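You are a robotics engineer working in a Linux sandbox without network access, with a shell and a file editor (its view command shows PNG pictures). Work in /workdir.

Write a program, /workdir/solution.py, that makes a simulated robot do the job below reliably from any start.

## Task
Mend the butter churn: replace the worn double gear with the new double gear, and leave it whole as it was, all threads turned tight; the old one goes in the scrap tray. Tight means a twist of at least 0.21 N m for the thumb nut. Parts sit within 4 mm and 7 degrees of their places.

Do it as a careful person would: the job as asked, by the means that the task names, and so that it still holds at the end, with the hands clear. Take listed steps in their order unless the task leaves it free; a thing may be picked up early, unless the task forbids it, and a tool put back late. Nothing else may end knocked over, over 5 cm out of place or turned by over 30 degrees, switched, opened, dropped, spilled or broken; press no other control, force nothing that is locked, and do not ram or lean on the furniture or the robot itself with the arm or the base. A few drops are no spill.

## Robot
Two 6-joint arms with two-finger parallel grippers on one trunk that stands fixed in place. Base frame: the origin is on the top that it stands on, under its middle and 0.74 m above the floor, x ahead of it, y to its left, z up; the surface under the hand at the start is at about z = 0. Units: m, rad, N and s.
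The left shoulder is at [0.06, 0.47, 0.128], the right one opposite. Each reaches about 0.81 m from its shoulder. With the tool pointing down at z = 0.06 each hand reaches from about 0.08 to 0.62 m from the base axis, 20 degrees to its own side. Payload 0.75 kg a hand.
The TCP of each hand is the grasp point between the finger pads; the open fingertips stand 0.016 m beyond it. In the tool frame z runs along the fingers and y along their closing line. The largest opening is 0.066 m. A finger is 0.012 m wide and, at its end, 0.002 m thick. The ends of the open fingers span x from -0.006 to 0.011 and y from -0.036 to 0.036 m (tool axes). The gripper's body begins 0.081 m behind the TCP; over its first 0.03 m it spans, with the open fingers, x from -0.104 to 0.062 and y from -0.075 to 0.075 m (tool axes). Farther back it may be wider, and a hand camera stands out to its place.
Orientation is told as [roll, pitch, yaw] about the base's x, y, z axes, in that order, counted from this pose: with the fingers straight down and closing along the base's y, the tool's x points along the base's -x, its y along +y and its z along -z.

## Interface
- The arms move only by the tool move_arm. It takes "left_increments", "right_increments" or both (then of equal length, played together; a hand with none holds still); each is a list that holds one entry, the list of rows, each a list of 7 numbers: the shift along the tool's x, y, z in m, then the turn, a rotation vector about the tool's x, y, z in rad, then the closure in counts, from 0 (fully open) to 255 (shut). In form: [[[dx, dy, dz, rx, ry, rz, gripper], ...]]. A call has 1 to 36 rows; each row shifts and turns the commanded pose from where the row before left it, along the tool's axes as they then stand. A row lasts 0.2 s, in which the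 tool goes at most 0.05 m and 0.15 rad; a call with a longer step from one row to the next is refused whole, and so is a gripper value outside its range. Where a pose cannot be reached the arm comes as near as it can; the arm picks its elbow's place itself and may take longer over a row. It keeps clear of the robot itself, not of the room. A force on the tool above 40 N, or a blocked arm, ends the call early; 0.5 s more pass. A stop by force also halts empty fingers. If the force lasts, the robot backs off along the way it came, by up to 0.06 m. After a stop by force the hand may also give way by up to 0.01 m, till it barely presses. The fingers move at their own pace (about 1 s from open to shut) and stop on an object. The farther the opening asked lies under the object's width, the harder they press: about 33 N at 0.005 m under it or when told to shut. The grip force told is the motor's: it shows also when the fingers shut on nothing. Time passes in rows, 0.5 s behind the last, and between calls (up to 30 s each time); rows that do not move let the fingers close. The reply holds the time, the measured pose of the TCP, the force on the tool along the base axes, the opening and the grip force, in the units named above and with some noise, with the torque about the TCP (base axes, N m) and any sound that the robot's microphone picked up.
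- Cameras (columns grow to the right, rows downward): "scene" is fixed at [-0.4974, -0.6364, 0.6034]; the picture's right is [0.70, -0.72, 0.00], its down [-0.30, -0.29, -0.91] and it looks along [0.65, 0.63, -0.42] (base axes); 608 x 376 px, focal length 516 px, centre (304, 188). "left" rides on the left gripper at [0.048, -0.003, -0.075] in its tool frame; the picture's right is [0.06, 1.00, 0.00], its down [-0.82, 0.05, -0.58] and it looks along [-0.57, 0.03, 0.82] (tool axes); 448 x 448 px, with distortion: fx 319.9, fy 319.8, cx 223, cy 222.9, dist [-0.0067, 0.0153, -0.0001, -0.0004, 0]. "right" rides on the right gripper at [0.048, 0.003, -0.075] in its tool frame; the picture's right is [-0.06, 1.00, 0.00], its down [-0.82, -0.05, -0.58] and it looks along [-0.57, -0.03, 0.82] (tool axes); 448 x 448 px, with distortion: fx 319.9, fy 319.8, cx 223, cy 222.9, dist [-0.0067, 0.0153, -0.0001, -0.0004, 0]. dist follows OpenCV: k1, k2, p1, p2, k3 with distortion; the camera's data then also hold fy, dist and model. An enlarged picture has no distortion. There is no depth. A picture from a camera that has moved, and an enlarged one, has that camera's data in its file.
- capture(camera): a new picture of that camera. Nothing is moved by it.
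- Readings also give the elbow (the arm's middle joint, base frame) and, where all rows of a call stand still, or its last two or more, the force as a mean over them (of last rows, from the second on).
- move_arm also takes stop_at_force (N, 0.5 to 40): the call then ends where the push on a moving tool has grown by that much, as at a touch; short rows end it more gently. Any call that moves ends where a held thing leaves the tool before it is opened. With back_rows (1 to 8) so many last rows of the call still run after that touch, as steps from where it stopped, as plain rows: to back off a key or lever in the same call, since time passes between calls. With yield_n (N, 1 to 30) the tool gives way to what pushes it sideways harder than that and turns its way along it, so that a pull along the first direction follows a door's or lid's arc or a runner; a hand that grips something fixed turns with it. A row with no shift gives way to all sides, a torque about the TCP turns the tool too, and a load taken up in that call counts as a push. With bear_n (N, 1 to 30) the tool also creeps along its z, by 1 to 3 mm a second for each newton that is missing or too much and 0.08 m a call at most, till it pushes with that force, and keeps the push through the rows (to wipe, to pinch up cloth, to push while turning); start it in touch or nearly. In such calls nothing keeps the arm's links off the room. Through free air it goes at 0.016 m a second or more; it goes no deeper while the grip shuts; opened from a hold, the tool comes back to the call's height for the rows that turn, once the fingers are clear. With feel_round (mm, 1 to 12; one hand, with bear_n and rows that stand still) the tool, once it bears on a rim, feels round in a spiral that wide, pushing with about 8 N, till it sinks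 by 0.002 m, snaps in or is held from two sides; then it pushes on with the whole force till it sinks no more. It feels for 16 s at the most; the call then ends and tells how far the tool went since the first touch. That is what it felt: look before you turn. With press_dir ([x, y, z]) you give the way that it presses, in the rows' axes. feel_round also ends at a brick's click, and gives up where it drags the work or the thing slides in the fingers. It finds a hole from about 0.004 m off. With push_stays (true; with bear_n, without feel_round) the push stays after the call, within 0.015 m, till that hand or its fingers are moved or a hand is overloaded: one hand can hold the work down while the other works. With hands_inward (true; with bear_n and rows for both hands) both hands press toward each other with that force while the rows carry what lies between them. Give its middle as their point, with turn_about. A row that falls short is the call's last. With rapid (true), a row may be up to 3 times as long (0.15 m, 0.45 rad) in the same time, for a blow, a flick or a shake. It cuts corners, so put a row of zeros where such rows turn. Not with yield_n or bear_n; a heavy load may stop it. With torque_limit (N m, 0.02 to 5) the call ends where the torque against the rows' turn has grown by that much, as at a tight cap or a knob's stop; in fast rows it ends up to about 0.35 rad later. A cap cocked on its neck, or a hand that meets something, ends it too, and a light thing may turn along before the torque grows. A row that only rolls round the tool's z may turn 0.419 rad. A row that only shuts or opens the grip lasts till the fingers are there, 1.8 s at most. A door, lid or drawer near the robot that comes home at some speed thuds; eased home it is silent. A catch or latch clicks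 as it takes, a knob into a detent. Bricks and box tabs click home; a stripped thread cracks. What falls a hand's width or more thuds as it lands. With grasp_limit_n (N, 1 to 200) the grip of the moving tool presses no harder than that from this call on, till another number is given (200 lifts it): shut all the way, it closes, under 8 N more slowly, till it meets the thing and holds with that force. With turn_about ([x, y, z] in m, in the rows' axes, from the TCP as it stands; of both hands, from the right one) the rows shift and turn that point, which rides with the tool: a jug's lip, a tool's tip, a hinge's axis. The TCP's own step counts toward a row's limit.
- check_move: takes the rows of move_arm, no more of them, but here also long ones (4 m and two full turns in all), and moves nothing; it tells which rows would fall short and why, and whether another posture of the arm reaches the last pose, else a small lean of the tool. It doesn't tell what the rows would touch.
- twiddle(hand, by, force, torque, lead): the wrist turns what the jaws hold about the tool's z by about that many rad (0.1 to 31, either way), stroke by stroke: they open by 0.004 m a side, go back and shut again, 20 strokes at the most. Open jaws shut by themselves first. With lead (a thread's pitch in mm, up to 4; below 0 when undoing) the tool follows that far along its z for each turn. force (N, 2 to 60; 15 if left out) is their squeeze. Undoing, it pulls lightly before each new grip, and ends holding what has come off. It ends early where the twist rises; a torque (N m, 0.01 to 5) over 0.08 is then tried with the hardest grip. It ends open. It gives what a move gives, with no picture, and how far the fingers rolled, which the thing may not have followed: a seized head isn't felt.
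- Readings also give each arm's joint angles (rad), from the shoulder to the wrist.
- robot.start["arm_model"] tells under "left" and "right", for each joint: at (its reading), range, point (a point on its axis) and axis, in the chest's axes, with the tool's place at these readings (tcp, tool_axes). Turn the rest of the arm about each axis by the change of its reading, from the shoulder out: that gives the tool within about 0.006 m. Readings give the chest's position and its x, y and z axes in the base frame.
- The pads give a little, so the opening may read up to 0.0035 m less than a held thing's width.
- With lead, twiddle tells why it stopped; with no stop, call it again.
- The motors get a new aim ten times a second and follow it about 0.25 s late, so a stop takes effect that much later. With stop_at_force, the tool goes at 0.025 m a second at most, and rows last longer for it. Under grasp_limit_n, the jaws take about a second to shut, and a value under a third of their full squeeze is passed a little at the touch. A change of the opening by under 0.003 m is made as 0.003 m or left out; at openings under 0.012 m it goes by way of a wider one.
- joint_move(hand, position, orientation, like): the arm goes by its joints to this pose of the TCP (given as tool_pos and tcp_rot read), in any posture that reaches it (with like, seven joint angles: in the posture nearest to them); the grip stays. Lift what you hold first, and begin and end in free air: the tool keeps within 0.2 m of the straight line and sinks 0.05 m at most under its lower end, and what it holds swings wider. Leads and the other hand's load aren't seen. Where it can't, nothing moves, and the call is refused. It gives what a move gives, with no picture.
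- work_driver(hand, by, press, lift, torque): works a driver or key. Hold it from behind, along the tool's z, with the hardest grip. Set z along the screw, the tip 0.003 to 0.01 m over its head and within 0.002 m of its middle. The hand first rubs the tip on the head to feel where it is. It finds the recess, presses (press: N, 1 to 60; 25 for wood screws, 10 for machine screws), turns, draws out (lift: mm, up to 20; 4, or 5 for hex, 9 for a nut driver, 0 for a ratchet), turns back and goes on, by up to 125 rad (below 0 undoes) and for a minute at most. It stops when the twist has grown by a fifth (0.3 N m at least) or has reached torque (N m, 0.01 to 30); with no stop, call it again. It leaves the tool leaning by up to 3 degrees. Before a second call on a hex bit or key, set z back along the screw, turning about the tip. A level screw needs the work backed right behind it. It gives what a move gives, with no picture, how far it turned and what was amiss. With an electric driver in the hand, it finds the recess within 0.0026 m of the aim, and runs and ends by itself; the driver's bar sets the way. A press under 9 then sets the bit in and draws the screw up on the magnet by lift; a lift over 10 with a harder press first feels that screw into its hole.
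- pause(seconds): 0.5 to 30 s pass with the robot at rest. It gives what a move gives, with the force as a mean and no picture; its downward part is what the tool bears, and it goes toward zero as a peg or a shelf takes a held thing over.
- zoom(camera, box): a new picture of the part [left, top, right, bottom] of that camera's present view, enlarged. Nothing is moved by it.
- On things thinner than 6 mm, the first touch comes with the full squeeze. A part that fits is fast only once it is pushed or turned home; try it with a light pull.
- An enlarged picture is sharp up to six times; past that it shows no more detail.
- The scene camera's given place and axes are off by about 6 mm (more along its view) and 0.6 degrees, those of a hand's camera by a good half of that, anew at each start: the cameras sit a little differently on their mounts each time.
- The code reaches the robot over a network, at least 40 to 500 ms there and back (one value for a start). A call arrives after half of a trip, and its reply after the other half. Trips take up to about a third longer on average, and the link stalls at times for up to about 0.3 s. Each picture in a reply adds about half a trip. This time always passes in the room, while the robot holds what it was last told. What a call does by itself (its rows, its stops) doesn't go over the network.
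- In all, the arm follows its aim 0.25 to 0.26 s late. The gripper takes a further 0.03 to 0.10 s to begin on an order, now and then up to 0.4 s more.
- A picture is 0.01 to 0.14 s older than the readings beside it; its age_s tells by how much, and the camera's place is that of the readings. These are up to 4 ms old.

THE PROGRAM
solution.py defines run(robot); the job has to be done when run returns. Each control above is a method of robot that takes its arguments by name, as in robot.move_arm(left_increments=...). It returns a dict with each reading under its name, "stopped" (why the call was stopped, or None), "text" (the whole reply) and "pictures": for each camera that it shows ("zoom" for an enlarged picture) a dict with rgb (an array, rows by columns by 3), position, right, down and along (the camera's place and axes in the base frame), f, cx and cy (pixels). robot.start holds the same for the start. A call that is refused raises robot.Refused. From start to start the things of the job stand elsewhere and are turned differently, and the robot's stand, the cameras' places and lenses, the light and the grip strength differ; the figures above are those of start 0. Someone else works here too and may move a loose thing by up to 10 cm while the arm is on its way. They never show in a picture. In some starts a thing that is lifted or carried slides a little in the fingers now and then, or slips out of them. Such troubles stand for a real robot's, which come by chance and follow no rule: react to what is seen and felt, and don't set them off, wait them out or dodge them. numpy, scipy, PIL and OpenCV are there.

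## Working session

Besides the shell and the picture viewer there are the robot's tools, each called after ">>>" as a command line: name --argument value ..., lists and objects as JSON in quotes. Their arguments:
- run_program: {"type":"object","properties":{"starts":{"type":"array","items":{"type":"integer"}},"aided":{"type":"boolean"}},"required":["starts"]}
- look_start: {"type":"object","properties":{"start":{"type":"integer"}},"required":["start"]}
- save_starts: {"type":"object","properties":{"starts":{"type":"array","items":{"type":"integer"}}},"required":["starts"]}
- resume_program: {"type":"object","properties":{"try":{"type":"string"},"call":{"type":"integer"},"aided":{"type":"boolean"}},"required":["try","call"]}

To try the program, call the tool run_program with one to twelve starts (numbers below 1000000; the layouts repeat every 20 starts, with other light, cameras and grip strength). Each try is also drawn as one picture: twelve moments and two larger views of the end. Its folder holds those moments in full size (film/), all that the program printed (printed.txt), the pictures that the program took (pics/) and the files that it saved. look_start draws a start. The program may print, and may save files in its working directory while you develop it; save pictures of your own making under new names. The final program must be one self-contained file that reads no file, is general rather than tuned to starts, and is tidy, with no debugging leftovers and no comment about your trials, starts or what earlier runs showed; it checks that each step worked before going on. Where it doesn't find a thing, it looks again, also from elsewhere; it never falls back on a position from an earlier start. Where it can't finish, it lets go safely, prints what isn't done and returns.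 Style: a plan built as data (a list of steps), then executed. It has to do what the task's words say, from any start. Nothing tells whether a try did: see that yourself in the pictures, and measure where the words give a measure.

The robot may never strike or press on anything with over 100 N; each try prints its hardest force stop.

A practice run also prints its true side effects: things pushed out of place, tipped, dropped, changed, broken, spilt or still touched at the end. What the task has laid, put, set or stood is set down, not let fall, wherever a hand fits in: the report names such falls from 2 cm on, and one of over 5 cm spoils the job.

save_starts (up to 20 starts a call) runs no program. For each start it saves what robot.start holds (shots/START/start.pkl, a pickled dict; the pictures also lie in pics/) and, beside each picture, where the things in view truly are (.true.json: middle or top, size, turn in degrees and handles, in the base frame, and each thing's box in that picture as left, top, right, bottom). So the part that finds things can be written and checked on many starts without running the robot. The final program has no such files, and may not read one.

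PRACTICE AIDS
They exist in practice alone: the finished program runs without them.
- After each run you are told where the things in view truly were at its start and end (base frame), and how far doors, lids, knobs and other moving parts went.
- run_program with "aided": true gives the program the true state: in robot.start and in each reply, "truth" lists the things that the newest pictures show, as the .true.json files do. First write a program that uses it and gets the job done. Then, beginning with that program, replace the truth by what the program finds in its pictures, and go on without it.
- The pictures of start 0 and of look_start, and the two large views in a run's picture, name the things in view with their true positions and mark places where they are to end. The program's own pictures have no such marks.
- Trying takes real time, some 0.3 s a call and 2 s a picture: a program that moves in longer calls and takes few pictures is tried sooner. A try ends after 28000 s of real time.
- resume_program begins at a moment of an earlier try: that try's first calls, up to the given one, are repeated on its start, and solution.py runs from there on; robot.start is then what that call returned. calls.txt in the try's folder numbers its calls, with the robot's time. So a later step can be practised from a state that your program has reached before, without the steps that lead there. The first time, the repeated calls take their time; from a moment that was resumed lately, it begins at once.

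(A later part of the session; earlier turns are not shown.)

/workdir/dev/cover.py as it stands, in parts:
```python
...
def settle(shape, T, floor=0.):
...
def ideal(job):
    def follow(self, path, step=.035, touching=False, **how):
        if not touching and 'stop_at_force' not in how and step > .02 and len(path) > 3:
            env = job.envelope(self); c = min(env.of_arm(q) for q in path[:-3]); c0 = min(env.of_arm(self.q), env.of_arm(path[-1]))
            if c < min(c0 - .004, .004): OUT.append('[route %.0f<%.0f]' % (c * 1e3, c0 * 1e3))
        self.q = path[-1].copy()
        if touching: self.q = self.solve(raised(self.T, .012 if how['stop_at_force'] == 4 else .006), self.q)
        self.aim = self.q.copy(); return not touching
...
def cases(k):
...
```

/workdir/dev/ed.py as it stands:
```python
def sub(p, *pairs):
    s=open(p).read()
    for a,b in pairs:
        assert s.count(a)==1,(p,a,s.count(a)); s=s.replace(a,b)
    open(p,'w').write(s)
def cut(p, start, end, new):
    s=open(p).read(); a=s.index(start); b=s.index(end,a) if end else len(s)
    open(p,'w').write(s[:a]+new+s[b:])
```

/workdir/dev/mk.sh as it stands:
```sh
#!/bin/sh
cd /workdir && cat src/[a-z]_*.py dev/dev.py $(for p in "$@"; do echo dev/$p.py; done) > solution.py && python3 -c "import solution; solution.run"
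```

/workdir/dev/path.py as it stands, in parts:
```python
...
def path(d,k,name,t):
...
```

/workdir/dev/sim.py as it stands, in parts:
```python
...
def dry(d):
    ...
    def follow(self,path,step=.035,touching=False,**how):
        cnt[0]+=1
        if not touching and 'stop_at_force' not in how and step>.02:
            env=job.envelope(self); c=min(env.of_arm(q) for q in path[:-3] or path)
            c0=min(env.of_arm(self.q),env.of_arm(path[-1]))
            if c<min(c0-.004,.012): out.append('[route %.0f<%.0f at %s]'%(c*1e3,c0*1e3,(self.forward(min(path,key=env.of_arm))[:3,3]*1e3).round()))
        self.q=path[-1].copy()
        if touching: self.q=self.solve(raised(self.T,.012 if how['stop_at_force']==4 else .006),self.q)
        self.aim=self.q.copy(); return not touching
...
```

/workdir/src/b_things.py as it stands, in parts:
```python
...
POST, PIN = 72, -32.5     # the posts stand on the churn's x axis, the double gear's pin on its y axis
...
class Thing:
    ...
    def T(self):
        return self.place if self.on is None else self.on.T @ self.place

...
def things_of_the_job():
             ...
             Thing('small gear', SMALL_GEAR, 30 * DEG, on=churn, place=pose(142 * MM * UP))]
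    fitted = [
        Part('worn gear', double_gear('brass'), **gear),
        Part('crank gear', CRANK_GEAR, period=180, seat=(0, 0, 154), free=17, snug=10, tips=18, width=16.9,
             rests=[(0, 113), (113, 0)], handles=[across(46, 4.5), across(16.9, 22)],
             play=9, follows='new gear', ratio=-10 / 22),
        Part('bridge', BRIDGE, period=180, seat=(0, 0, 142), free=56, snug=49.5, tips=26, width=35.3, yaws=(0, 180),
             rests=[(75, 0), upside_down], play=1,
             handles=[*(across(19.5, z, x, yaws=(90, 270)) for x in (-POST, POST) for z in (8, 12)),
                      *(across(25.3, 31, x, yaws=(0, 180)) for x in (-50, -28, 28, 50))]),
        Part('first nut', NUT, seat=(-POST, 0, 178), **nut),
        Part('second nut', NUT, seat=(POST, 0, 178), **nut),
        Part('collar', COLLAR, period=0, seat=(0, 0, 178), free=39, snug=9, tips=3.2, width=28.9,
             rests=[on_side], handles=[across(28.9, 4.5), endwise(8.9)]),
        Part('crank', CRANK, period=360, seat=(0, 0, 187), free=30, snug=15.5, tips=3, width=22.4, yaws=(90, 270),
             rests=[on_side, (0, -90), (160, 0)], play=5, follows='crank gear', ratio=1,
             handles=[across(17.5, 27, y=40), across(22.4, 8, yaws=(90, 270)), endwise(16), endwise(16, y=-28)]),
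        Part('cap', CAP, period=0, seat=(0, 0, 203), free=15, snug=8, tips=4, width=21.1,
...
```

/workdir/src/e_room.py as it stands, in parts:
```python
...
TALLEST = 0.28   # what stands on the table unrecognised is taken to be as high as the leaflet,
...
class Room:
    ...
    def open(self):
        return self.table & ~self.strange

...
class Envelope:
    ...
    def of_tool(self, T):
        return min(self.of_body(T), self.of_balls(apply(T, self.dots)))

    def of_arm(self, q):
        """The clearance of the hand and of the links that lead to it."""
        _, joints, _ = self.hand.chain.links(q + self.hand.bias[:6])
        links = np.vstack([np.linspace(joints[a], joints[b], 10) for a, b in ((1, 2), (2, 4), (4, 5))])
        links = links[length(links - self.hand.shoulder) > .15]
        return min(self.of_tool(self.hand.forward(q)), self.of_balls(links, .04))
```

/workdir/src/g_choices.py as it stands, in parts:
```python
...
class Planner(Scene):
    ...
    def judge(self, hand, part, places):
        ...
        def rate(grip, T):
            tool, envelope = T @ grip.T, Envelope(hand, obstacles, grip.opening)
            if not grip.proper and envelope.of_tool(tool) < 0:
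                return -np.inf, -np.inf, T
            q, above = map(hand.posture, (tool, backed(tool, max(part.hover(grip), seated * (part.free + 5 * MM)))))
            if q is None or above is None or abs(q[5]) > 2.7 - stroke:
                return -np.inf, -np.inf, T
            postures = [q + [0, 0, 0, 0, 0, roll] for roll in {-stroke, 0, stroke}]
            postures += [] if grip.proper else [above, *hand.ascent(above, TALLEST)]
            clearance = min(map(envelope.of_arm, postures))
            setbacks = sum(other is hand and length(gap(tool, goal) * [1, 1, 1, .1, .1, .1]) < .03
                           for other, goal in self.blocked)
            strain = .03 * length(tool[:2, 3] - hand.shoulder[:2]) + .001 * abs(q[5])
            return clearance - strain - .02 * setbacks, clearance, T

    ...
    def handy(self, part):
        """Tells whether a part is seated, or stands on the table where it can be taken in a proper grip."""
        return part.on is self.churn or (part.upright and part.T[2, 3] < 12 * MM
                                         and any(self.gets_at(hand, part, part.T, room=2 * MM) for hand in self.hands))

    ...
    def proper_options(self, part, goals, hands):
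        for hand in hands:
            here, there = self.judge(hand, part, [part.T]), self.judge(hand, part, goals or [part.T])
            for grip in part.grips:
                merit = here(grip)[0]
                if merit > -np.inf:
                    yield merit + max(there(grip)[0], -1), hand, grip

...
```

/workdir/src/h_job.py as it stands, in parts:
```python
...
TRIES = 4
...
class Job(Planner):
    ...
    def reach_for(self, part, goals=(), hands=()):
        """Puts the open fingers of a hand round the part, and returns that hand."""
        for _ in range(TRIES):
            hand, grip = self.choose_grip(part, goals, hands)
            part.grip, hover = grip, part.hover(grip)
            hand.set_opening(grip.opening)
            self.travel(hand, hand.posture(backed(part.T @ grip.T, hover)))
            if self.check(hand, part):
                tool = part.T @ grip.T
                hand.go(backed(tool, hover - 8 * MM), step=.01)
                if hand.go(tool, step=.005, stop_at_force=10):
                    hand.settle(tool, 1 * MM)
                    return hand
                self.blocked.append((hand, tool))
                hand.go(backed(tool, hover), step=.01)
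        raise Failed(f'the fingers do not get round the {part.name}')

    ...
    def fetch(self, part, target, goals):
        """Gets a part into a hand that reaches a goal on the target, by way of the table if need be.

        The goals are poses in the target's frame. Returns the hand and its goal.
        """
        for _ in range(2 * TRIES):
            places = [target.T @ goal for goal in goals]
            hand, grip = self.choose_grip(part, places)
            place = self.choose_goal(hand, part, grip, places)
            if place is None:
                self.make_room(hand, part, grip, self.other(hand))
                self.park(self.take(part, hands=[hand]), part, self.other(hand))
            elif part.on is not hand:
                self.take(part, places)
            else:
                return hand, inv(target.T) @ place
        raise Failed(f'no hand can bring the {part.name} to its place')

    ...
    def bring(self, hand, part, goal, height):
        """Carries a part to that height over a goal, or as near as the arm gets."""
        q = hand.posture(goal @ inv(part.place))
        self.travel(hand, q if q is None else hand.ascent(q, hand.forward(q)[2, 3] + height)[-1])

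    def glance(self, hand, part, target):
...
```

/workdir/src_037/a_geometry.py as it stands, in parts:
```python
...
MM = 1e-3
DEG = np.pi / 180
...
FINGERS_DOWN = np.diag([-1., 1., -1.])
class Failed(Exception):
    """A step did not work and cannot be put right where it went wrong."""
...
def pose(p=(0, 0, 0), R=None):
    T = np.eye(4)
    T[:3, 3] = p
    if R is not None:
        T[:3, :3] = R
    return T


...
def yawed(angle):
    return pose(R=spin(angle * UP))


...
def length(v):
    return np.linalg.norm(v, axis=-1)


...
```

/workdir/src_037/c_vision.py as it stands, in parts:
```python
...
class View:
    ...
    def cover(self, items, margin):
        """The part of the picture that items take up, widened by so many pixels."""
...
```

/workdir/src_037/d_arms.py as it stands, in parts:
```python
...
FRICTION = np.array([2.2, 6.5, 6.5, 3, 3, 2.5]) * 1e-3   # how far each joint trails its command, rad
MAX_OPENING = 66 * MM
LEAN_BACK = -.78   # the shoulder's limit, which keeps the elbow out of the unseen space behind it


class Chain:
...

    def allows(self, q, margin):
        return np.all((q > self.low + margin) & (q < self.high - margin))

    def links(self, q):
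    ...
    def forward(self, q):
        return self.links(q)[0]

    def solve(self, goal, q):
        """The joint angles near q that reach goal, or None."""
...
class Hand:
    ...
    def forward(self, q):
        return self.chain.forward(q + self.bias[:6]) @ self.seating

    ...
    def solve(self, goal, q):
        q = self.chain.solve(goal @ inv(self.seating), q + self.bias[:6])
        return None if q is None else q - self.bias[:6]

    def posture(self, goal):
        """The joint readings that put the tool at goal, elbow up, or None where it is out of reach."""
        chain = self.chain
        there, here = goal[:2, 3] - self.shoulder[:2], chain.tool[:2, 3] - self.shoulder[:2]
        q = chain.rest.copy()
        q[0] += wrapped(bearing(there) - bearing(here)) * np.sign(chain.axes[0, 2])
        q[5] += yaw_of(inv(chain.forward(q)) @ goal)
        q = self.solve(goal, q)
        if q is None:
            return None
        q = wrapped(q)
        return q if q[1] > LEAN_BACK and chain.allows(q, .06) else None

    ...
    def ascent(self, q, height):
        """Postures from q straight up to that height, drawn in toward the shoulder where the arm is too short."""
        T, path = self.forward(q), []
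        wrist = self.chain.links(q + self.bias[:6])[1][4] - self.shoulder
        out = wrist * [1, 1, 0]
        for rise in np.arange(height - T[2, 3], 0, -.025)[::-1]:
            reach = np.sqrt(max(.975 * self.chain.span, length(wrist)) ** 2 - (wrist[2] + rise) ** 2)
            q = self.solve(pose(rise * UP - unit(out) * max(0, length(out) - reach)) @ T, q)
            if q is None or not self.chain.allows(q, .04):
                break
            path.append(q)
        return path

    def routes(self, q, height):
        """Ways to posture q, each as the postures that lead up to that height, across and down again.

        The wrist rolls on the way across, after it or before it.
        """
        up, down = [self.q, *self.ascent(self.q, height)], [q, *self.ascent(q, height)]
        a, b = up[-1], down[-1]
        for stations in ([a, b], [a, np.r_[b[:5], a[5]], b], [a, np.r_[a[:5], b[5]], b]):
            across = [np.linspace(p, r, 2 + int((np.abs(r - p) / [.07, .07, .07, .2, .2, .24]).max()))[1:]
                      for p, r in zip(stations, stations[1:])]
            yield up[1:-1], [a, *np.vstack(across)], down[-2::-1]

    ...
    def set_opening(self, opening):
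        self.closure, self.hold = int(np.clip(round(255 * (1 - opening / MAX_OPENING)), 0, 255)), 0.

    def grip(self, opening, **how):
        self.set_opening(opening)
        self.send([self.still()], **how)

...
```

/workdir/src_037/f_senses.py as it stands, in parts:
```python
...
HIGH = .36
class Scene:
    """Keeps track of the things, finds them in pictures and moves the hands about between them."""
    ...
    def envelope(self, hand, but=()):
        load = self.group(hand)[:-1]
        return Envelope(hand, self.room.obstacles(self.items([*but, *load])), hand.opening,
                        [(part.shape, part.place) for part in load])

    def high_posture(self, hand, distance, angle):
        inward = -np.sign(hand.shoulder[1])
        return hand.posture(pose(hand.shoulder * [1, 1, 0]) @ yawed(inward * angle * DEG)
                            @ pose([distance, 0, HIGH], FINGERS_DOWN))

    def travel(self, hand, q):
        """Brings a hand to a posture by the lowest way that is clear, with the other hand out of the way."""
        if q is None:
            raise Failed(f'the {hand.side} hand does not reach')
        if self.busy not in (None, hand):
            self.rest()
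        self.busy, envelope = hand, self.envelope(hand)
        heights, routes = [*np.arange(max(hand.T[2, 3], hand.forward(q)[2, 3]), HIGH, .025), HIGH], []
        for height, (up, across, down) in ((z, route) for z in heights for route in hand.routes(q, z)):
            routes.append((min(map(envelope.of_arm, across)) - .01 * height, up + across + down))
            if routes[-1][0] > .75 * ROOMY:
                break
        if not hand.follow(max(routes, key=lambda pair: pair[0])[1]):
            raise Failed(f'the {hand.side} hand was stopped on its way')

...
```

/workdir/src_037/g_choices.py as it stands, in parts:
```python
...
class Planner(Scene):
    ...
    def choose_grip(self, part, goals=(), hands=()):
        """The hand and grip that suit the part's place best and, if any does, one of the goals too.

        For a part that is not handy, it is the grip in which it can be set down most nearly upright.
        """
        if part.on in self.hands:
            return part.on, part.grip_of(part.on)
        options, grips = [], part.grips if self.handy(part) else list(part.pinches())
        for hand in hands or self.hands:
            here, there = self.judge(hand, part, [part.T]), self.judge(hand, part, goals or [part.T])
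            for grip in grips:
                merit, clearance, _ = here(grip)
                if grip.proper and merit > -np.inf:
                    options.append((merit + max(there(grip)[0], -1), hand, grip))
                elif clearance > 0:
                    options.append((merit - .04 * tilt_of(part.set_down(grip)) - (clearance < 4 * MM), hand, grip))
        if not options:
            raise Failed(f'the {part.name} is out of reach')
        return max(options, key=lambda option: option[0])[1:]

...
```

View /workdir/pics/b.png

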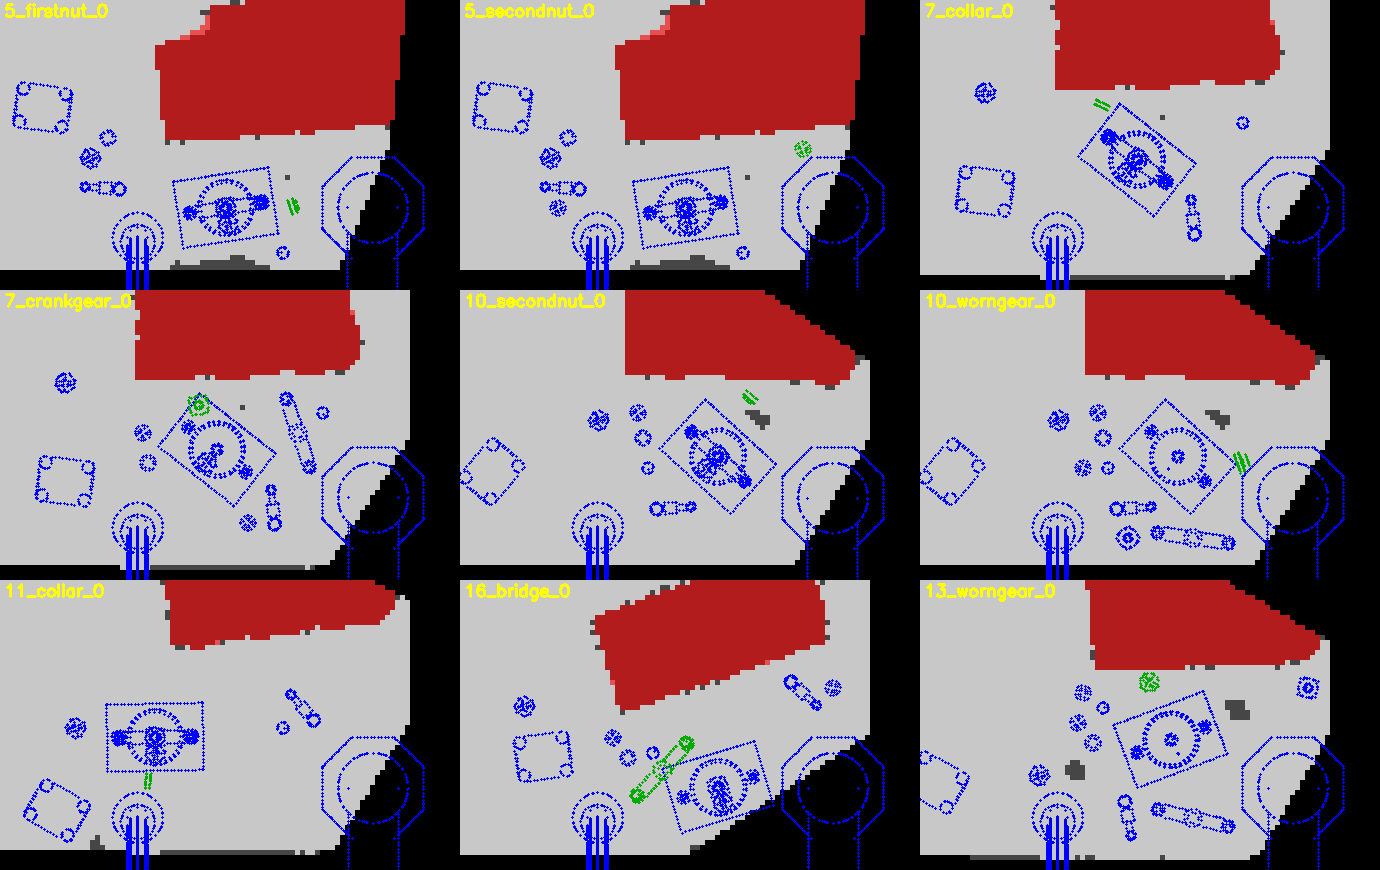

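```bash
cd /workdir && python3 - <<'EOF'
exec(open('dev/ed.py').read())
sub('src/b_things.py',("for x in (-POST, POST) for z in (8, 12)),","for x in (-POST, POST) for z in (6, 10)),"),("for x in (-50, -28, 28, 50))]),","for x in (-POST, -35, 35, POST))]),"))
sub('src/d_arms.py',
('''    def routes(self, q, height):
        """Ways to posture q, each as the postures that lead up to that height, across and down again.

        The wrist rolls on the way across, after it or before it.
        """
        up, down = [self.q, *self.ascent(self.q, height)], [q, *self.ascent(q, height)]
        a, b = up[-1], down[-1]
        for stations in ([a, b], [a, np.r_[b[:5], a[5]], b], [a, np.r_[a[:5], b[5]], b]):
''','''    def hanging(self, distance, angle, height):
        """The posture with the fingers straight down at that distance and bearing from the shoulder."""
        return self.posture(pose(self.shoulder * [1, 1, 0]) @ yawed(angle) @ pose([distance, 0, height], FINGERS_DOWN))

    def straightened(self, q, height):
        """The posture near q, at that height, in which the fingers point straight down."""
        out = self.forward(q)[:2, 3] - self.shoulder[:2]
        return np.r_[q[0], self.hanging(np.clip(length(out), .2, .38), 0, height)[1:5], q[5]]

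    def routes(self, q, height):
        """Ways to posture q, each as the postures that lead up to that height, across and down again.

        The wrist rolls on the way across, after it or before it, or a leaning tool is straightened for the way.
        """
        up, down = [self.q, *self.ascent(self.q, height)], [q, *self.ascent(q, height)]
        a, b = up[-1], down[-1]
        for stations in ([a, b], [a, np.r_[b[:5], a[5]], b], [a, np.r_[a[:5], b[5]], b],
                         [a, self.straightened(a, height), self.straightened(b, height), b]):
'''))
sub('src/f_senses.py',
("""        inward = -np.sign(hand.shoulder[1])
        return hand.posture(pose(hand.shoulder * [1, 1, 0]) @ yawed(inward * angle * DEG)
                            @ pose([distance, 0, HIGH], FINGERS_DOWN))
""","""        return hand.hanging(distance, -np.sign(hand.shoulder[1]) * angle * DEG, HIGH)
"""),
("""        if not hand.follow(max(routes, key=lambda pair: pair[0])[1]):
""","""        clearance, path = max(routes, key=lambda pair: pair[0])
        if clearance < -8 * MM:
            raise Failed(f'the {hand.side} hand has no clear way')
        if not hand.follow(path, **(dict(step=.01, stop_at_force=20) if clearance < 0 else {})):
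"""))
sub('src/h_job.py',
("""            hand.set_opening(grip.opening)
            self.travel(""","""            hand.set_opening(grip.opening)
            self.blocked.append((hand, part.T @ grip.T))
            self.travel("""),
("""                    hand.settle(tool, 1 * MM)
                    return hand
                self.blocked.append((hand, tool))
""","""                    hand.settle(tool, 1 * MM)
                    self.blocked.pop()
                    return hand
"""),
("""        self.travel(hand, q if q is None else hand.ascent(q, hand.forward(q)[2, 3] + height)[-1])
""","""        way_up = [] if q is None else hand.ascent(q, hand.forward(q)[2, 3] + height)
        self.travel(hand, way_up[-1] if way_up else None)
"""))
sub('dev/cover.py',("if not touching and 'stop_at_force' not in how and step > .02 and len(path) > 3:","if (step > .02 or how.get('stop_at_force') == 20) and len(path) > 3:"))
EOF
rm -f pics/fail_*; OMP_NUM_THREADS=1 timeout 570 python3 dev/cover.py 1 '^(0|2|4|5|8|9|10|13|16|17|19)/bridge|^4/(cap|crank gear|worn)|^3/worn|^5/cap' 2>&1 | cut -c1-190
```

```text
0/bridge/0 open [ 195. -233.   15.] tilt 75 | R10*10 R21*42 | ok 5s
2/bridge/0 open [ 114. -270.   18.] tilt 180 | R19*0 180>180 R18*40 140>180 R25*40 90>75 L25*20 | FAIL the bridge does not stand free 12s
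3/worn gear/0 base [ 169. -300.   44.] tilt 90 | R13*41 | FAIL the left hand has no clear way 5s
4/cap/0 near [ 114. -212.   11.] tilt 90 | R5*17 60>90 R17*24 20>0 | ok 8s
4/bridge/0 open [ 133. -297.   15.] tilt 75 | R14*20 | ok 4s
4/crank gear/0 base [  41. -105.   51.] tilt 0 | R14*40 | ok 6s
4/worn gear/0 open [ -99. -150.   16.] tilt 128 | [route -4<15] R17*43 | FAIL the right hand has no clear way 3s
9/bridge/0 near [ 222. -316.   18.] tilt 180 | R5*10 120>180 L17*40 90>75 L25*10 | ok 5s
10/bridge/0 base [ 234. -220.   37.] tilt 75 | R1*0 25>25 L25*30 | ok 3s
13/bridge/0 open [ -44. -238.   15.] tilt 75 | R25*10 R25*18 | ok 4s
16/bridge/0 near [  98. -127.   20.] tilt 11 | R4*41 | ok 3s
17/bridge/0 open [ 264. -335.   15.] tilt 75 | R7*20 R18*25 | ok 3s
19/bridge/0 near [  84. -339.   18.] tilt 180 | R14*10 120>180 L25*40 90>75 L25*10 | ok 16s
multiprocessing.pool.RemoteTraceback: 
"""
Traceback (most recent call last):
  File "/workdir/dev/cover.py", line 81, in cases
    try: (job.scrap if step[0] == 'scrap' else job.lay_aside)(part.name); res = 'ok'
         ~~~~~~~~~~~~~~~~~~~~~~~~~~~~~~~~~~~~~~~~~~~~~~~~~~~~^^^^^^^^^^^
  File "all", line 1936, in lay_aside
  File "all", line 1740, in take
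  File "all", line 1712, in reach_for
  File "all", line 1263, in travel
  File "all", line 1278, in rest
  File "all", line 1266, in travel
  File "all", line 1266, in <genexpr>
  File "all", line 954, in routes
  File "all", line 944, in straightened
TypeError: 'NoneType' object is not subscriptable
"""

The above exception was the direct cause of the following exception:

Traceback (most recent call last):
  File "/workdir/dev/cover.py", line 89, in <module>
    Pool(2, maxtasksperchild=1).map(cases, ks, 1)
    ~~~~~~~~~~~~~~~~~~~~~~~~~~~~~~~^^^^^^^^^^^^^^
TypeError: 'NoneType' object is not subscriptable
```

```bash
cd /workdir && cat > dev/t21.py <<'EOF'
import sys; sys.argv=['x','1',sys.argv[1]]
exec(open('/workdir/dev/cover.py').read().split("if __name__ == '__main__':\n    from multi")[0])
_t=Scene.travel
def tr(self,hand,q):
    try: _t(self,hand,q)
    except (Failed,TypeError) as e:
        print('TRAVEL',e,hand.side,'from',hand.q,hand.T[:3,3],'to',q,hand.forward(q)[:3,3],'z axis',hand.forward(q)[:3,2]); env=self.envelope(hand)
        print('hanging',[hand.hanging(r,0,HIGH) for r in (.2,.3,.38)])
        for up,ac,down in hand.routes(q,HIGH):
            print(len(up),len(down),'a',hand.forward(ac[0])[:3,3],'b',hand.forward(ac[-1])[:3,3],ac[-1]); print('  ',[(int(env.of_tool(hand.forward(x))*1e3),int(env.of_arm(x)*1e3)) for x in ac])
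        raise
Scene.travel=tr
cases(int(sys.argv[2].strip('^').split('/')[0]))
EOF
(OMP_NUM_THREADS=1 python3 dev/t21.py '^3/worn' 2>&1 | cut -c1-420 > /tmp/a.txt &  OMP_NUM_THREADS=1 python3 dev/t21.py '^4/worn' 2>&1 | cut -c1-420 >/tmp/b.txt; wait); cat /tmp/a.txt /tmp/b.txt
```

```text
TRAVEL the left hand has no clear way left from [ 0.   -0.42  1.55 -0.03  2.04  0.05] [0.26 0.47 0.36] to [ 1.68  1.13  0.29 -0.03  1.75  1.6 ] [-0.   -0.12  0.05] z axis [-0. -0. -1.]
hanging [array([ 0.  , -0.42,  1.55, -0.03,  2.04,  0.05]), array([ 0.  , -0.1 ,  1.25, -0.03,  2.02,  0.05]), array([ 0.  ,  0.21,  0.85, -0.03,  2.1 ,  0.05])]
0 9 a [0.26 0.47 0.36] b [ 0.01 -0.03  0.26] [ 1.68  0.76  0.29 -0.03  2.12  1.6 ]
   [(25, 25), (25, 25), (25, 25), (25, 25), (25, 25), (25, 25), (25, 25), (25, 25), (25, 25), (25, 25), (25, 25), (25, 25), (25, 25), (25, 25), (25, 25), (25, 25), (25, 25), (25, 25), (25, 25), (25, 25), (25, 25), (25, 25), (25, 25), (8, 8), (-17, -17)]
0 9 a [0.26 0.47 0.36] b [ 0.01 -0.03  0.26] [ 1.68  0.76  0.29 -0.03  2.12  1.6 ]
   [(25, 25), (25, 25), (25, 25), (25, 25), (25, 25), (25, 25), (25, 25), (25, 25), (25, 25), (25, 25), (25, 25), (25, 25), (25, 25), (25, 25), (25, 25), (25, 25), (25, 25), (25, 25), (25, 25), (25, 25), (25, 25), (25, 25), (25, 25), (23, 23), (-1, -1), (-2, -2), (-3, -3), (-1, -1), (3, 3), (13, 13), (-4, -4), (-17, -17)]
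0 9 a [0.26 0.47 0.36] b [ 0.01 -0.03  0.26] [ 1.68  0.76  0.29 -0.03  2.12  1.6 ]
   [(25, 25), (25, 25), (25, 25), (25, 25), (25, 25), (25, 25), (25, 25), (25, 25), (25, 25), (25, 25), (25, 25), (25, 25), (25, 25), (25, 25), (25, 25), (25, 25), (25, 25), (25, 25), (25, 25), (25, 25), (25, 25), (25, 25), (25, 25), (25, 25), (25, 25), (25, 25), (25, 25), (25, 25), (25, 25), (25, 25), (10, 10), (-17, -17)]
0 9 a [0.26 0.47 0.36] b [ 0.01 -0.03  0.26] [ 1.68  0.76  0.29 -0.03  2.12  1.6 ]
   [(25, 25), (25, 25), (25, 25), (25, 25), (25, 25), (25, 25), (25, 25), (25, 25), (25, 25), (25, 25), (25, 25), (25, 25), (25, 25), (25, 25), (25, 25), (25, 25), (25, 25), (25, 25), (25, 25), (25, 25), (25, 25), (25, 25), (25, 25), (25, 25), (25, 25), (25, 25), (25, 25), (23, 23), (8, 8), (2, 2), (-6, -6), (-10, -10), (-12, -12), (-15, -15), (-17, -17)]
3/worn gear/0 base [ 169. -300.   44.] tilt 90 | R13*41 | FAIL the left hand has no clear way 5s
TRAVEL the right hand has no clear way right from [2.01 0.73 1.21 0.05 1.94 0.58] [-0.11 -0.12  0.06] to [ 1.48  0.38  1.87 -1.05  1.03  2.15] [ 0.25 -0.06  0.07] z axis [ 0.76  0.05 -0.64]
hanging [array([ 0.  , -0.43,  1.53,  0.01,  2.02,  0.09]), array([ 0.  , -0.11,  1.24,  0.01,  1.99,  0.09]), array([0.  , 0.2 , 0.84, 0.01, 2.08, 0.09])]
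3 12 a [-0.11 -0.12  0.13] b [ 0.25 -0.06  0.36] [ 1.48  0.17  1.15 -0.85  1.6   1.37]
   [(9, 9), (-19, -19), (-39, -39), (-16, -20), (4, 4), (25, 25), (25, 25), (25, 25), (25, 25)]
3 12 a [-0.11 -0.12  0.13] b [ 0.25 -0.06  0.36] [ 1.48  0.17  1.15 -0.85  1.6   1.37]
   [(9, 9), (-17, -19), (-40, -40), (-15, -20), (-1, -1), (25, 25), (25, 25), (25, 25), (25, 25), (25, 25), (25, 25), (25, 25), (25, 25)]
3 12 a [-0.11 -0.12  0.13] b [ 0.25 -0.06  0.36] [ 1.48  0.17  1.15 -0.85  1.6   1.37]
   [(9, 9), (16, 16), (2, 2), (-9, -9), (-14, -14), (-20, -20), (-38, -38), (-19, -20), (9, 9), (25, 25), (25, 25), (25, 25), (25, 25)]
3 12 a [-0.11 -0.12  0.13] b [ 0.25 -0.06  0.36] [ 1.48  0.17  1.15 -0.85  1.6   1.37]
   [(9, 9), (11, 7), (-2, -2), (-9, -12), (-19, -19), (-19, -19), (-16, -16), (0, 0), (13, 13), (24, 24), (19, 19), (25, 25), (25, 25), (25, 25), (25, 25), (25, 25), (25, 25), (25, 25), (25, 25), (25, 25), (25, 25)]
4/worn gear/0 open [ -99. -150.   16.] tilt 128 | [route -4<15] R17*43 | FAIL the right hand has no clear way 3s
```

```bash
cd /workdir && python3 - <<'EOF'
exec(open('dev/ed.py').read())
sub('src/d_arms.py',
('''        """The posture with the fingers straight down at that distance and bearing from the shoulder."""
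        return self.posture(pose(self.shoulder * [1, 1, 0]) @ yawed(angle) @ pose([distance, 0, height], FINGERS_DOWN))
''','''        """The posture that reads as having the fingers straight down at that distance and bearing from the shoulder."""
        ahead = pose(np.r_[self.shoulder[:2] + [distance, 0], height], FINGERS_DOWN)
        q = self.chain.solve(ahead, self.chain.rest * [0, 1, 1, 0, 1, 0])
        return np.r_[q[0] + angle * np.sign(self.chain.axes[0, 2]), q[1:]]
'''),
('''        """Postures from q straight up to that height, drawn in toward the shoulder where the arm is too short."""''',
'''        """Postures from q straight up to that height.

        The hand is drawn in toward the shoulder where the arm is too short, and tips where the wrist bends no further.
        """'''),
('''            if q is None or not self.chain.allows(q, .04):
                break
            path.append(q)
''','''            if q is None:
                break
            path.append(self.chain.limited(q))
'''),
('''    def allows(self, q, margin):
        return np.all((q > self.low + margin) & (q < self.high - margin))
''','''    def limited(self, q):
        return np.clip(q, self.low + JOINT_MARGIN, self.high - JOINT_MARGIN)
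'''),
("q[1] > LEAN_BACK and chain.allows(q, .06) else None","q[1] > LEAN_BACK and np.array_equal(q, chain.limited(q)) else None"),
("MAX_OPENING = 66 * MM\n","MAX_OPENING = 66 * MM\nJOINT_MARGIN = .06\n"))
sub('src/g_choices.py',
("postures += [] if grip.proper else [above, *hand.ascent(above, TALLEST)]","postures += [] if seated else [above, *hand.ascent(above, TALLEST)]"),
("""                merit = here(grip)[0]
                if merit > -np.inf:
                    yield merit + max(there(grip)[0], -1), hand, grip""",
"""                merit, clearance, _ = here(grip)
                if merit > -np.inf:
                    yield merit + max(there(grip)[0], -1) - 2 * (clearance < 2 * MM), hand, grip"""),
("            if not grip.proper and envelope.of_tool(tool) < 0:","            if not seated and envelope.of_tool(tool) < 0:"))
EOF
grep -n "allows" src/*.py; rm -f pics/fail_*; (OMP_NUM_THREADS=1 python3 dev/cover.py 2 '/1$|^(3|4)/worn|^5/(bridge|cap)' > pics/cover.txt 2>&1 &) ; sleep 570; grep -c ' ok' pics/cover.txt; wc -l pics/cover.txt; grep -E 'FAIL|route|Error' pics/cover.txt | cut -c1-190
```

```text
142
148 pics/cover.txt
1/collar/1 near [108. -74.  15.] tilt 90 | [route 4<10] L2*51 20>0 | ok 1s
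0/bridge/1 open [ 14. -85.  21.] tilt 29 | | FAIL the bridge is out of reach 0s
3/collar/1 base [ 199. -245.   27.] tilt 0 | | FAIL the collar is out of reach 0s
4/crank gear/1 base [  96. -247.   36.] tilt 113 | | FAIL the crank gear is out of reach 0s
5/cap/0 base [ 34. -96.  30.] tilt 0 | R1*50 [route 4<10] 50>0 | ok 20s
5/cap/1 near [ 151. -229.   11.] tilt 90 | | FAIL the cap is out of reach 0s
13/bridge/1 base [ 122. -315.   36.] tilt 75 | R8*10 45>75 R23*0 25>25 R25*30 R25*18 | FAIL the bridge does not stand free 7s
18/bridge/1 near [  -4. -287.   15.] tilt 75 | R25*20 55>75 R25*20 55>75 R25*20 55>75 R25*20 55>75 | FAIL the bridge does not stand free 9s
```

```bash
cd /workdir && python3 - <<'EOF'
exec(open('dev/ed.py').read())
sub('src/h_job.py',("""        for _ in range(TRIES):
            if part.on is None and self.handy(part):""","""        for _ in range(2 * TRIES):
            if part.on is None and self.handy(part):"""))
sub('dev/sim.py',("if not touching and 'stop_at_force' not in how and step>.02:","if step>.02 or how.get('stop_at_force')==20:"))
EOF
time OMP_NUM_THREADS=1 python3 dev/sim.py runs/020_start44 runs/024_start60 runs/024_start65 runs/025_start71 runs/025_start85 runs/032_start96 runs/033_start98 runs/029_start90 2>&1 | cut -c1-600
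```

```text
runs/020_start44 [265, 77] bridge | cap R25 | crank R25 | collar R25 | first nut roll 5.7 R25 | second nut roll 5.7 R25 | bridge R25 | crank gear R25 | worn gear R25 L12 (7s) | new gear R25 | crank gear R16 | bridge R22 | second nut R14 roll 5.7 | first nut R18 roll 5.7 | collar R18 | crank R18 | cap R18 | rest
runs/024_start60 [261, 77] bridge | cap R25 | crank R25 | collar R25 | first nut roll 5.7 R25 | second nut roll 5.7 R25 | bridge R25 | crank gear R25 | worn gear R25 L17 (7s) | new gear R25 | crank gear R25 | bridge R18 | second nut R18 roll 5.7 (4s) | first nut R20 roll 5.7 | collar R17 | crank R18 | cap R18 | rest
runs/025_start71 [256, 74] bridge | cap R25 | crank R25 | collar R25 | first nut roll 5.7 L25 | second nut roll 5.7 R25 | bridge R25 | crank gear R25 | worn gear L25 (6s) | new gear L14 | crank gear R24 | bridge R25 | second nut R15 roll 5.7 | first nut L25 roll 5.7 | collar R25 | crank R18 | cap R25 | rest
runs/025_start85 [308, 89] bridge | cap R25 | crank R25 | collar R25 (9s) | first nut roll 5.7 R25 (14s) | second nut roll 5.7 R25 (13s) | bridge R25 | crank gear R25 (8s) | worn gear L9 L6 R25 L10 (7s) | new gear R11 (5s) | crank gear [route 6<17 at [239.  -4. 245.]] R15 | bridge R18 | second nut R7 roll 5.7 | first nut L25 R22 roll 5.7 (8s) | collar L25 R21 (9s) | crank R18 | cap R22 | rest
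runs/032_start96 [262, 77] bridge | cap R25 | crank R25 | collar R25 | first nut roll 5.7 R25 | second nut roll 5.7 R25 | bridge R25 | crank gear R25 | worn gear R25 | new gear L23 R22 (5s) | crank gear R21 | bridge R20 | second nut R15 roll 5.7 | first nut R19 roll 5.7 (4s) | collar R25 (8s) | crank R17 | cap R19 | rest
runs/024_start65 [352, 101] bridge | cap R25 | crank R25 (15s) | collar R25 (20s) | first nut roll 5.7 R25 (26s) | second nut roll 5.7 R25 (28s) | bridge R25 (8s) | crank gear L5 R25 (33s) | worn gear L17 L12 L25 R25 L25 (10s) | new gear L25 R25 (6s) | crank gear R25 | bridge R24 | second nut L25 R14 roll 5.7 (6s) | first nut L25 R14 roll 5.7 (7s) | collar R11 | crank R11 | cap L25 R22 (4s) | rest
runs/033_start98 [262, 77] bridge | cap R25 | crank R25 | collar R25 | first nut roll 5.7 R25 | second nut roll 5.7 R25 | bridge R25 | crank gear R25 | worn gear R25 | new gear L25 R11 (6s) | crank gear R16 | bridge R18 | second nut R17 roll 5.7 (4s) | first nut R22 roll 5.7 | collar R17 | crank R16 | cap R20 | rest
runs/029_start90 [261, 77] bridge | cap R25 | crank R25 | collar R25 | first nut roll 5.7 R25 | second nut roll 5.7 R25 | bridge R25 | crank gear R25 | worn gear R25 L25 (7s) | new gear R25 | crank gear R25 | bridge R21 | second nut R22 roll 5.7 (5s) | first nut R19 roll 5.7 | collar R22 (4s) | crank R16 | cap R19 | rest
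real	3m56.570s
user	6m31.125s
sys	0m0.913s
```

```bash
cd /workdir && sh dev/mk.sh p0 && wc -l solution.py
```

```text
2220 solution.py
```

>>> run_program --starts '[116,115]' --aided true

```text
start 116: the program ran to its end; ended at 1143 s after 575 calls; force stops 0; side effects: none; picture: runs/037_start116/film.png
truly, at the start (base frame, m): churn frame middle [0.064, -0.24, 0.096], turned -73.0 degrees; churn jar middle [0.064, -0.24, 0.078], turned -73.0 degrees; churn paddle middle [0.064, -0.24, 0.094], turned -73.0 degrees; gear plate middle [0.064, -0.24, 0.148], turned -73.0 degrees; small gear middle [0.064, -0.24, 0.148], turned -73.0 degrees; new double gear middle [0.221, 0.149, 0.011], turned 24.0 degrees; crank gear middle [0.064, -0.24, 0.183], turned -73.0 degrees; gear bridge middle [0.064, -0.24, 0.16], turned -73.0 degrees; crank collar middle [0.064, -0.24, 0.183], turned -73.0 degrees; churn crank middle [0.068, -0.239, 0.208], turned -73.0 degrees; crank cap middle [0.064, -0.24, 0.211], turned -73.0 degrees; thumb nut middle [0.043, -0.172, 0.186], turned -73.0 degrees; thumb nut middle [0.085, -0.309, 0.186], turned -73.0 degrees; worn double gear middle [0.033, -0.25, 0.153], turned -73.0 degrees; churn scrap top [0.12, 0.11, 0.004], turned -83.0 degrees; window gable middle [0.32, 0.575, 0.073], turned 90.0 degrees
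truly, at the end (base frame, m): churn frame middle [0.066, -0.241, 0.096], turned -71.0 degrees; churn jar middle [0.066, -0.241, 0.078], turned -71.0 degrees; churn paddle middle [0.066, -0.241, 0.094], turned -71.0 degrees; gear plate middle [0.066, -0.241, 0.148], turned -71.0 degrees; small gear middle [0.066, -0.241, 0.148], turned -71.0 degrees; new double gear middle [0.035, -0.251, 0.153], turned -108.0 degrees; crank gear middle [0.066, -0.241, 0.183], turned -71.0 degrees; gear bridge middle [0.066, -0.241, 0.16], turned -72.0 degrees; crank collar middle [0.066, -0.241, 0.182], turned -101.0 degrees; churn crank middle [0.07, -0.239, 0.208], turned -71.0 degrees; crank cap middle [0.066, -0.241, 0.21], turned -42.0 degrees; thumb nut middle [0.043, -0.172, 0.185], turned 148.0 degrees; thumb nut middle [0.089, -0.309, 0.185], turned 175.0 degrees; worn double gear middle [0.122, 0.108, 0.015], turned 52.0 degrees; churn scrap top [0.12, 0.11, 0.004], turned -83.0 degrees; leaflet middle [0.373, -0.212, 0.133], turned -71.0 degrees

start 115: the program ran to its end; ended at 1166 s after 602 calls; force stops 0; side effects: none; picture: runs/037_start115/film.png
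truly, at the start (base frame, m): churn frame middle [0.144, -0.185, 0.096], turned -46.0 degrees; churn jar middle [0.144, -0.185, 0.078], turned -46.0 degrees; churn paddle middle [0.144, -0.185, 0.094], turned -46.0 degrees; gear plate middle [0.144, -0.185, 0.148], turned -46.0 degrees; new double gear middle [0.125, 0.109, 0.011], turned 56.0 degrees; crank gear middle [0.144, -0.185, 0.183], turned -46.0 degrees; gear bridge middle [0.144, -0.185, 0.16], turned -46.0 degrees; crank collar middle [0.144, -0.185, 0.183], turned -46.0 degrees; churn crank middle [0.148, -0.182, 0.208], turned -46.0 degrees; crank cap middle [0.144, -0.185, 0.211], turned -46.0 degrees; thumb nut middle [0.095, -0.133, 0.186], turned -46.0 degrees; thumb nut middle [0.194, -0.237, 0.186], turned -46.0 degrees; worn double gear middle [0.121, -0.207, 0.153], turned -46.0 degrees; churn scrap top [0.11, 0.26, 0.004], turned -100.0 degrees; window gable middle [0.32, 0.575, 0.073], turned 90.0 degrees; door gable middle [0.38, 0.575, 0.073], turned 90.0 degrees
truly, at the end (base frame, m): churn frame middle [0.142, -0.187, 0.096], turned -46.0 degrees; churn jar middle [0.142, -0.187, 0.078], turned -46.0 degrees; churn paddle middle [0.142, -0.187, 0.094], turned -46.0 degrees; gear plate middle [0.141, -0.187, 0.148], turned -46.0 degrees; new double gear middle [0.118, -0.21, 0.153], turned -119.0 degrees; crank gear middle [0.142, -0.187, 0.183], turned -46.0 degrees; gear bridge middle [0.142, -0.187, 0.16], turned -46.0 degrees; crank collar middle [0.141, -0.187, 0.182], turned 44.0 degrees; churn crank middle [0.145, -0.184, 0.208], turned -46.0 degrees; crank cap middle [0.141, -0.187, 0.21], turned -49.0 degrees; thumb nut middle [0.091, -0.136, 0.185], turned 145.0 degrees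; thumb nut middle [0.192, -0.239, 0.185], turned -48.0 degrees; worn double gear middle [0.111, 0.261, 0.015], turned -136.0 degrees; churn scrap top [0.11, 0.26, 0.004], turned -100.0 degrees; window gable middle [0.32, 0.575, 0.073], turned 90.0 degrees; door gable middle [0.38, 0.575, 0.073], turned 90.0 degrees
```

```bash
cd /workdir && for r in 037_start116 037_start115; do echo $r; grep -E '^(==|   done|[a-z])|TWIST' runs/$r/out.txt | cut -c1-170 | paste - - | cut -c1-200; done
```

```text
037_start116
== look_round from call 1	   done True real 131 cpu 25
bias	== reserve_room bridge from call 51
   done True real 0 cpu 0	== lay_aside cap from call 51
   done True real 51 cpu 2	== lay_aside crank from call 66
   done True real 43 cpu 1	== lay_aside collar from call 80
   done True real 40 cpu 2	== unscrew first nut from call 94
   done True real 277 cpu 4	== unscrew second nut from call 164
   done True real 266 cpu 3	== lay_aside bridge from call 234
   done True real 33 cpu 1	== lay_aside crank gear from call 248
   done True real 34 cpu 1	== scrap worn gear from call 261
   done True real 39 cpu 3	== fit new gear from call 277
   done True real 85 cpu 5	== fit crank gear from call 311
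   done True real 39 cpu 1	== fit bridge from call 329
   done True real 55 cpu 1	== screw_on second nut from call 353
    TWIST 0.3 True grip 33.0 ['fingers rolled: 0.122', 'strokes: 2', 'stopped: the twist at the wrist rose to the torque asked for'] yaws [-48.0, 175.0, -72.0]	   done True real 304 cpu 6
== screw_on first nut from call 438	    TWIST 0.3 True grip 32.6 ['fingers rolled: 0.14', 'strokes: 2', 'stopped: the twist at the wrist rose to the torque asked for'] yaws [148.0, 175.0, -72.0]
   done True real 312 cpu 5	== fit collar from call 513
   done True real 38 cpu 4	== fit crank from call 533
   done True real 49 cpu 1	== fit cap from call 555
   done True real 39 cpu 2	== rest from call 575
   done True real 5 cpu 0	
037_start115
== look_round from call 1	   done True real 126 cpu 23
bias	== reserve_room bridge from call 51
   done True real 0 cpu 0	== lay_aside cap from call 51
   done True real 49 cpu 1	== lay_aside crank from call 65
   done True real 45 cpu 1	== lay_aside collar from call 83
   done True real 35 cpu 2	== unscrew first nut from call 96
   done True real 281 cpu 4	== unscrew second nut from call 177
   done True real 254 cpu 3	== lay_aside bridge from call 244
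   done True real 39 cpu 1	== lay_aside crank gear from call 258
   done True real 31 cpu 1	== scrap worn gear from call 273
   done True real 132 cpu 28	== fit new gear from call 315
   done True real 59 cpu 4	== fit crank gear from call 342
   done True real 38 cpu 1	== fit bridge from call 360
   done True real 44 cpu 1	== screw_on second nut from call 380
    TWIST 0.3 True grip 33.0 ['fingers rolled: 0.0', 'strokes: 2', 'stopped: the twist at the wrist rose to the torque asked for'] yaws [-161.0, -49.0, -47.0]	   done True real 318 cpu 5
== screw_on first nut from call 454	    TWIST 0.3 True grip 33.3 ['fingers rolled: 0.593', 'strokes: 2', 'stopped: the twist at the wrist rose to the torque asked for'] yaws [145.0, -48.0, -46.0]
   done True real 312 cpu 5	== fit collar from call 538
   done True real 42 cpu 3	== fit crank from call 559
   done True real 45 cpu 1	== fit cap from call 580
   done True real 44 cpu 1	== rest from call 602
   done True real 4 cpu 0	
```

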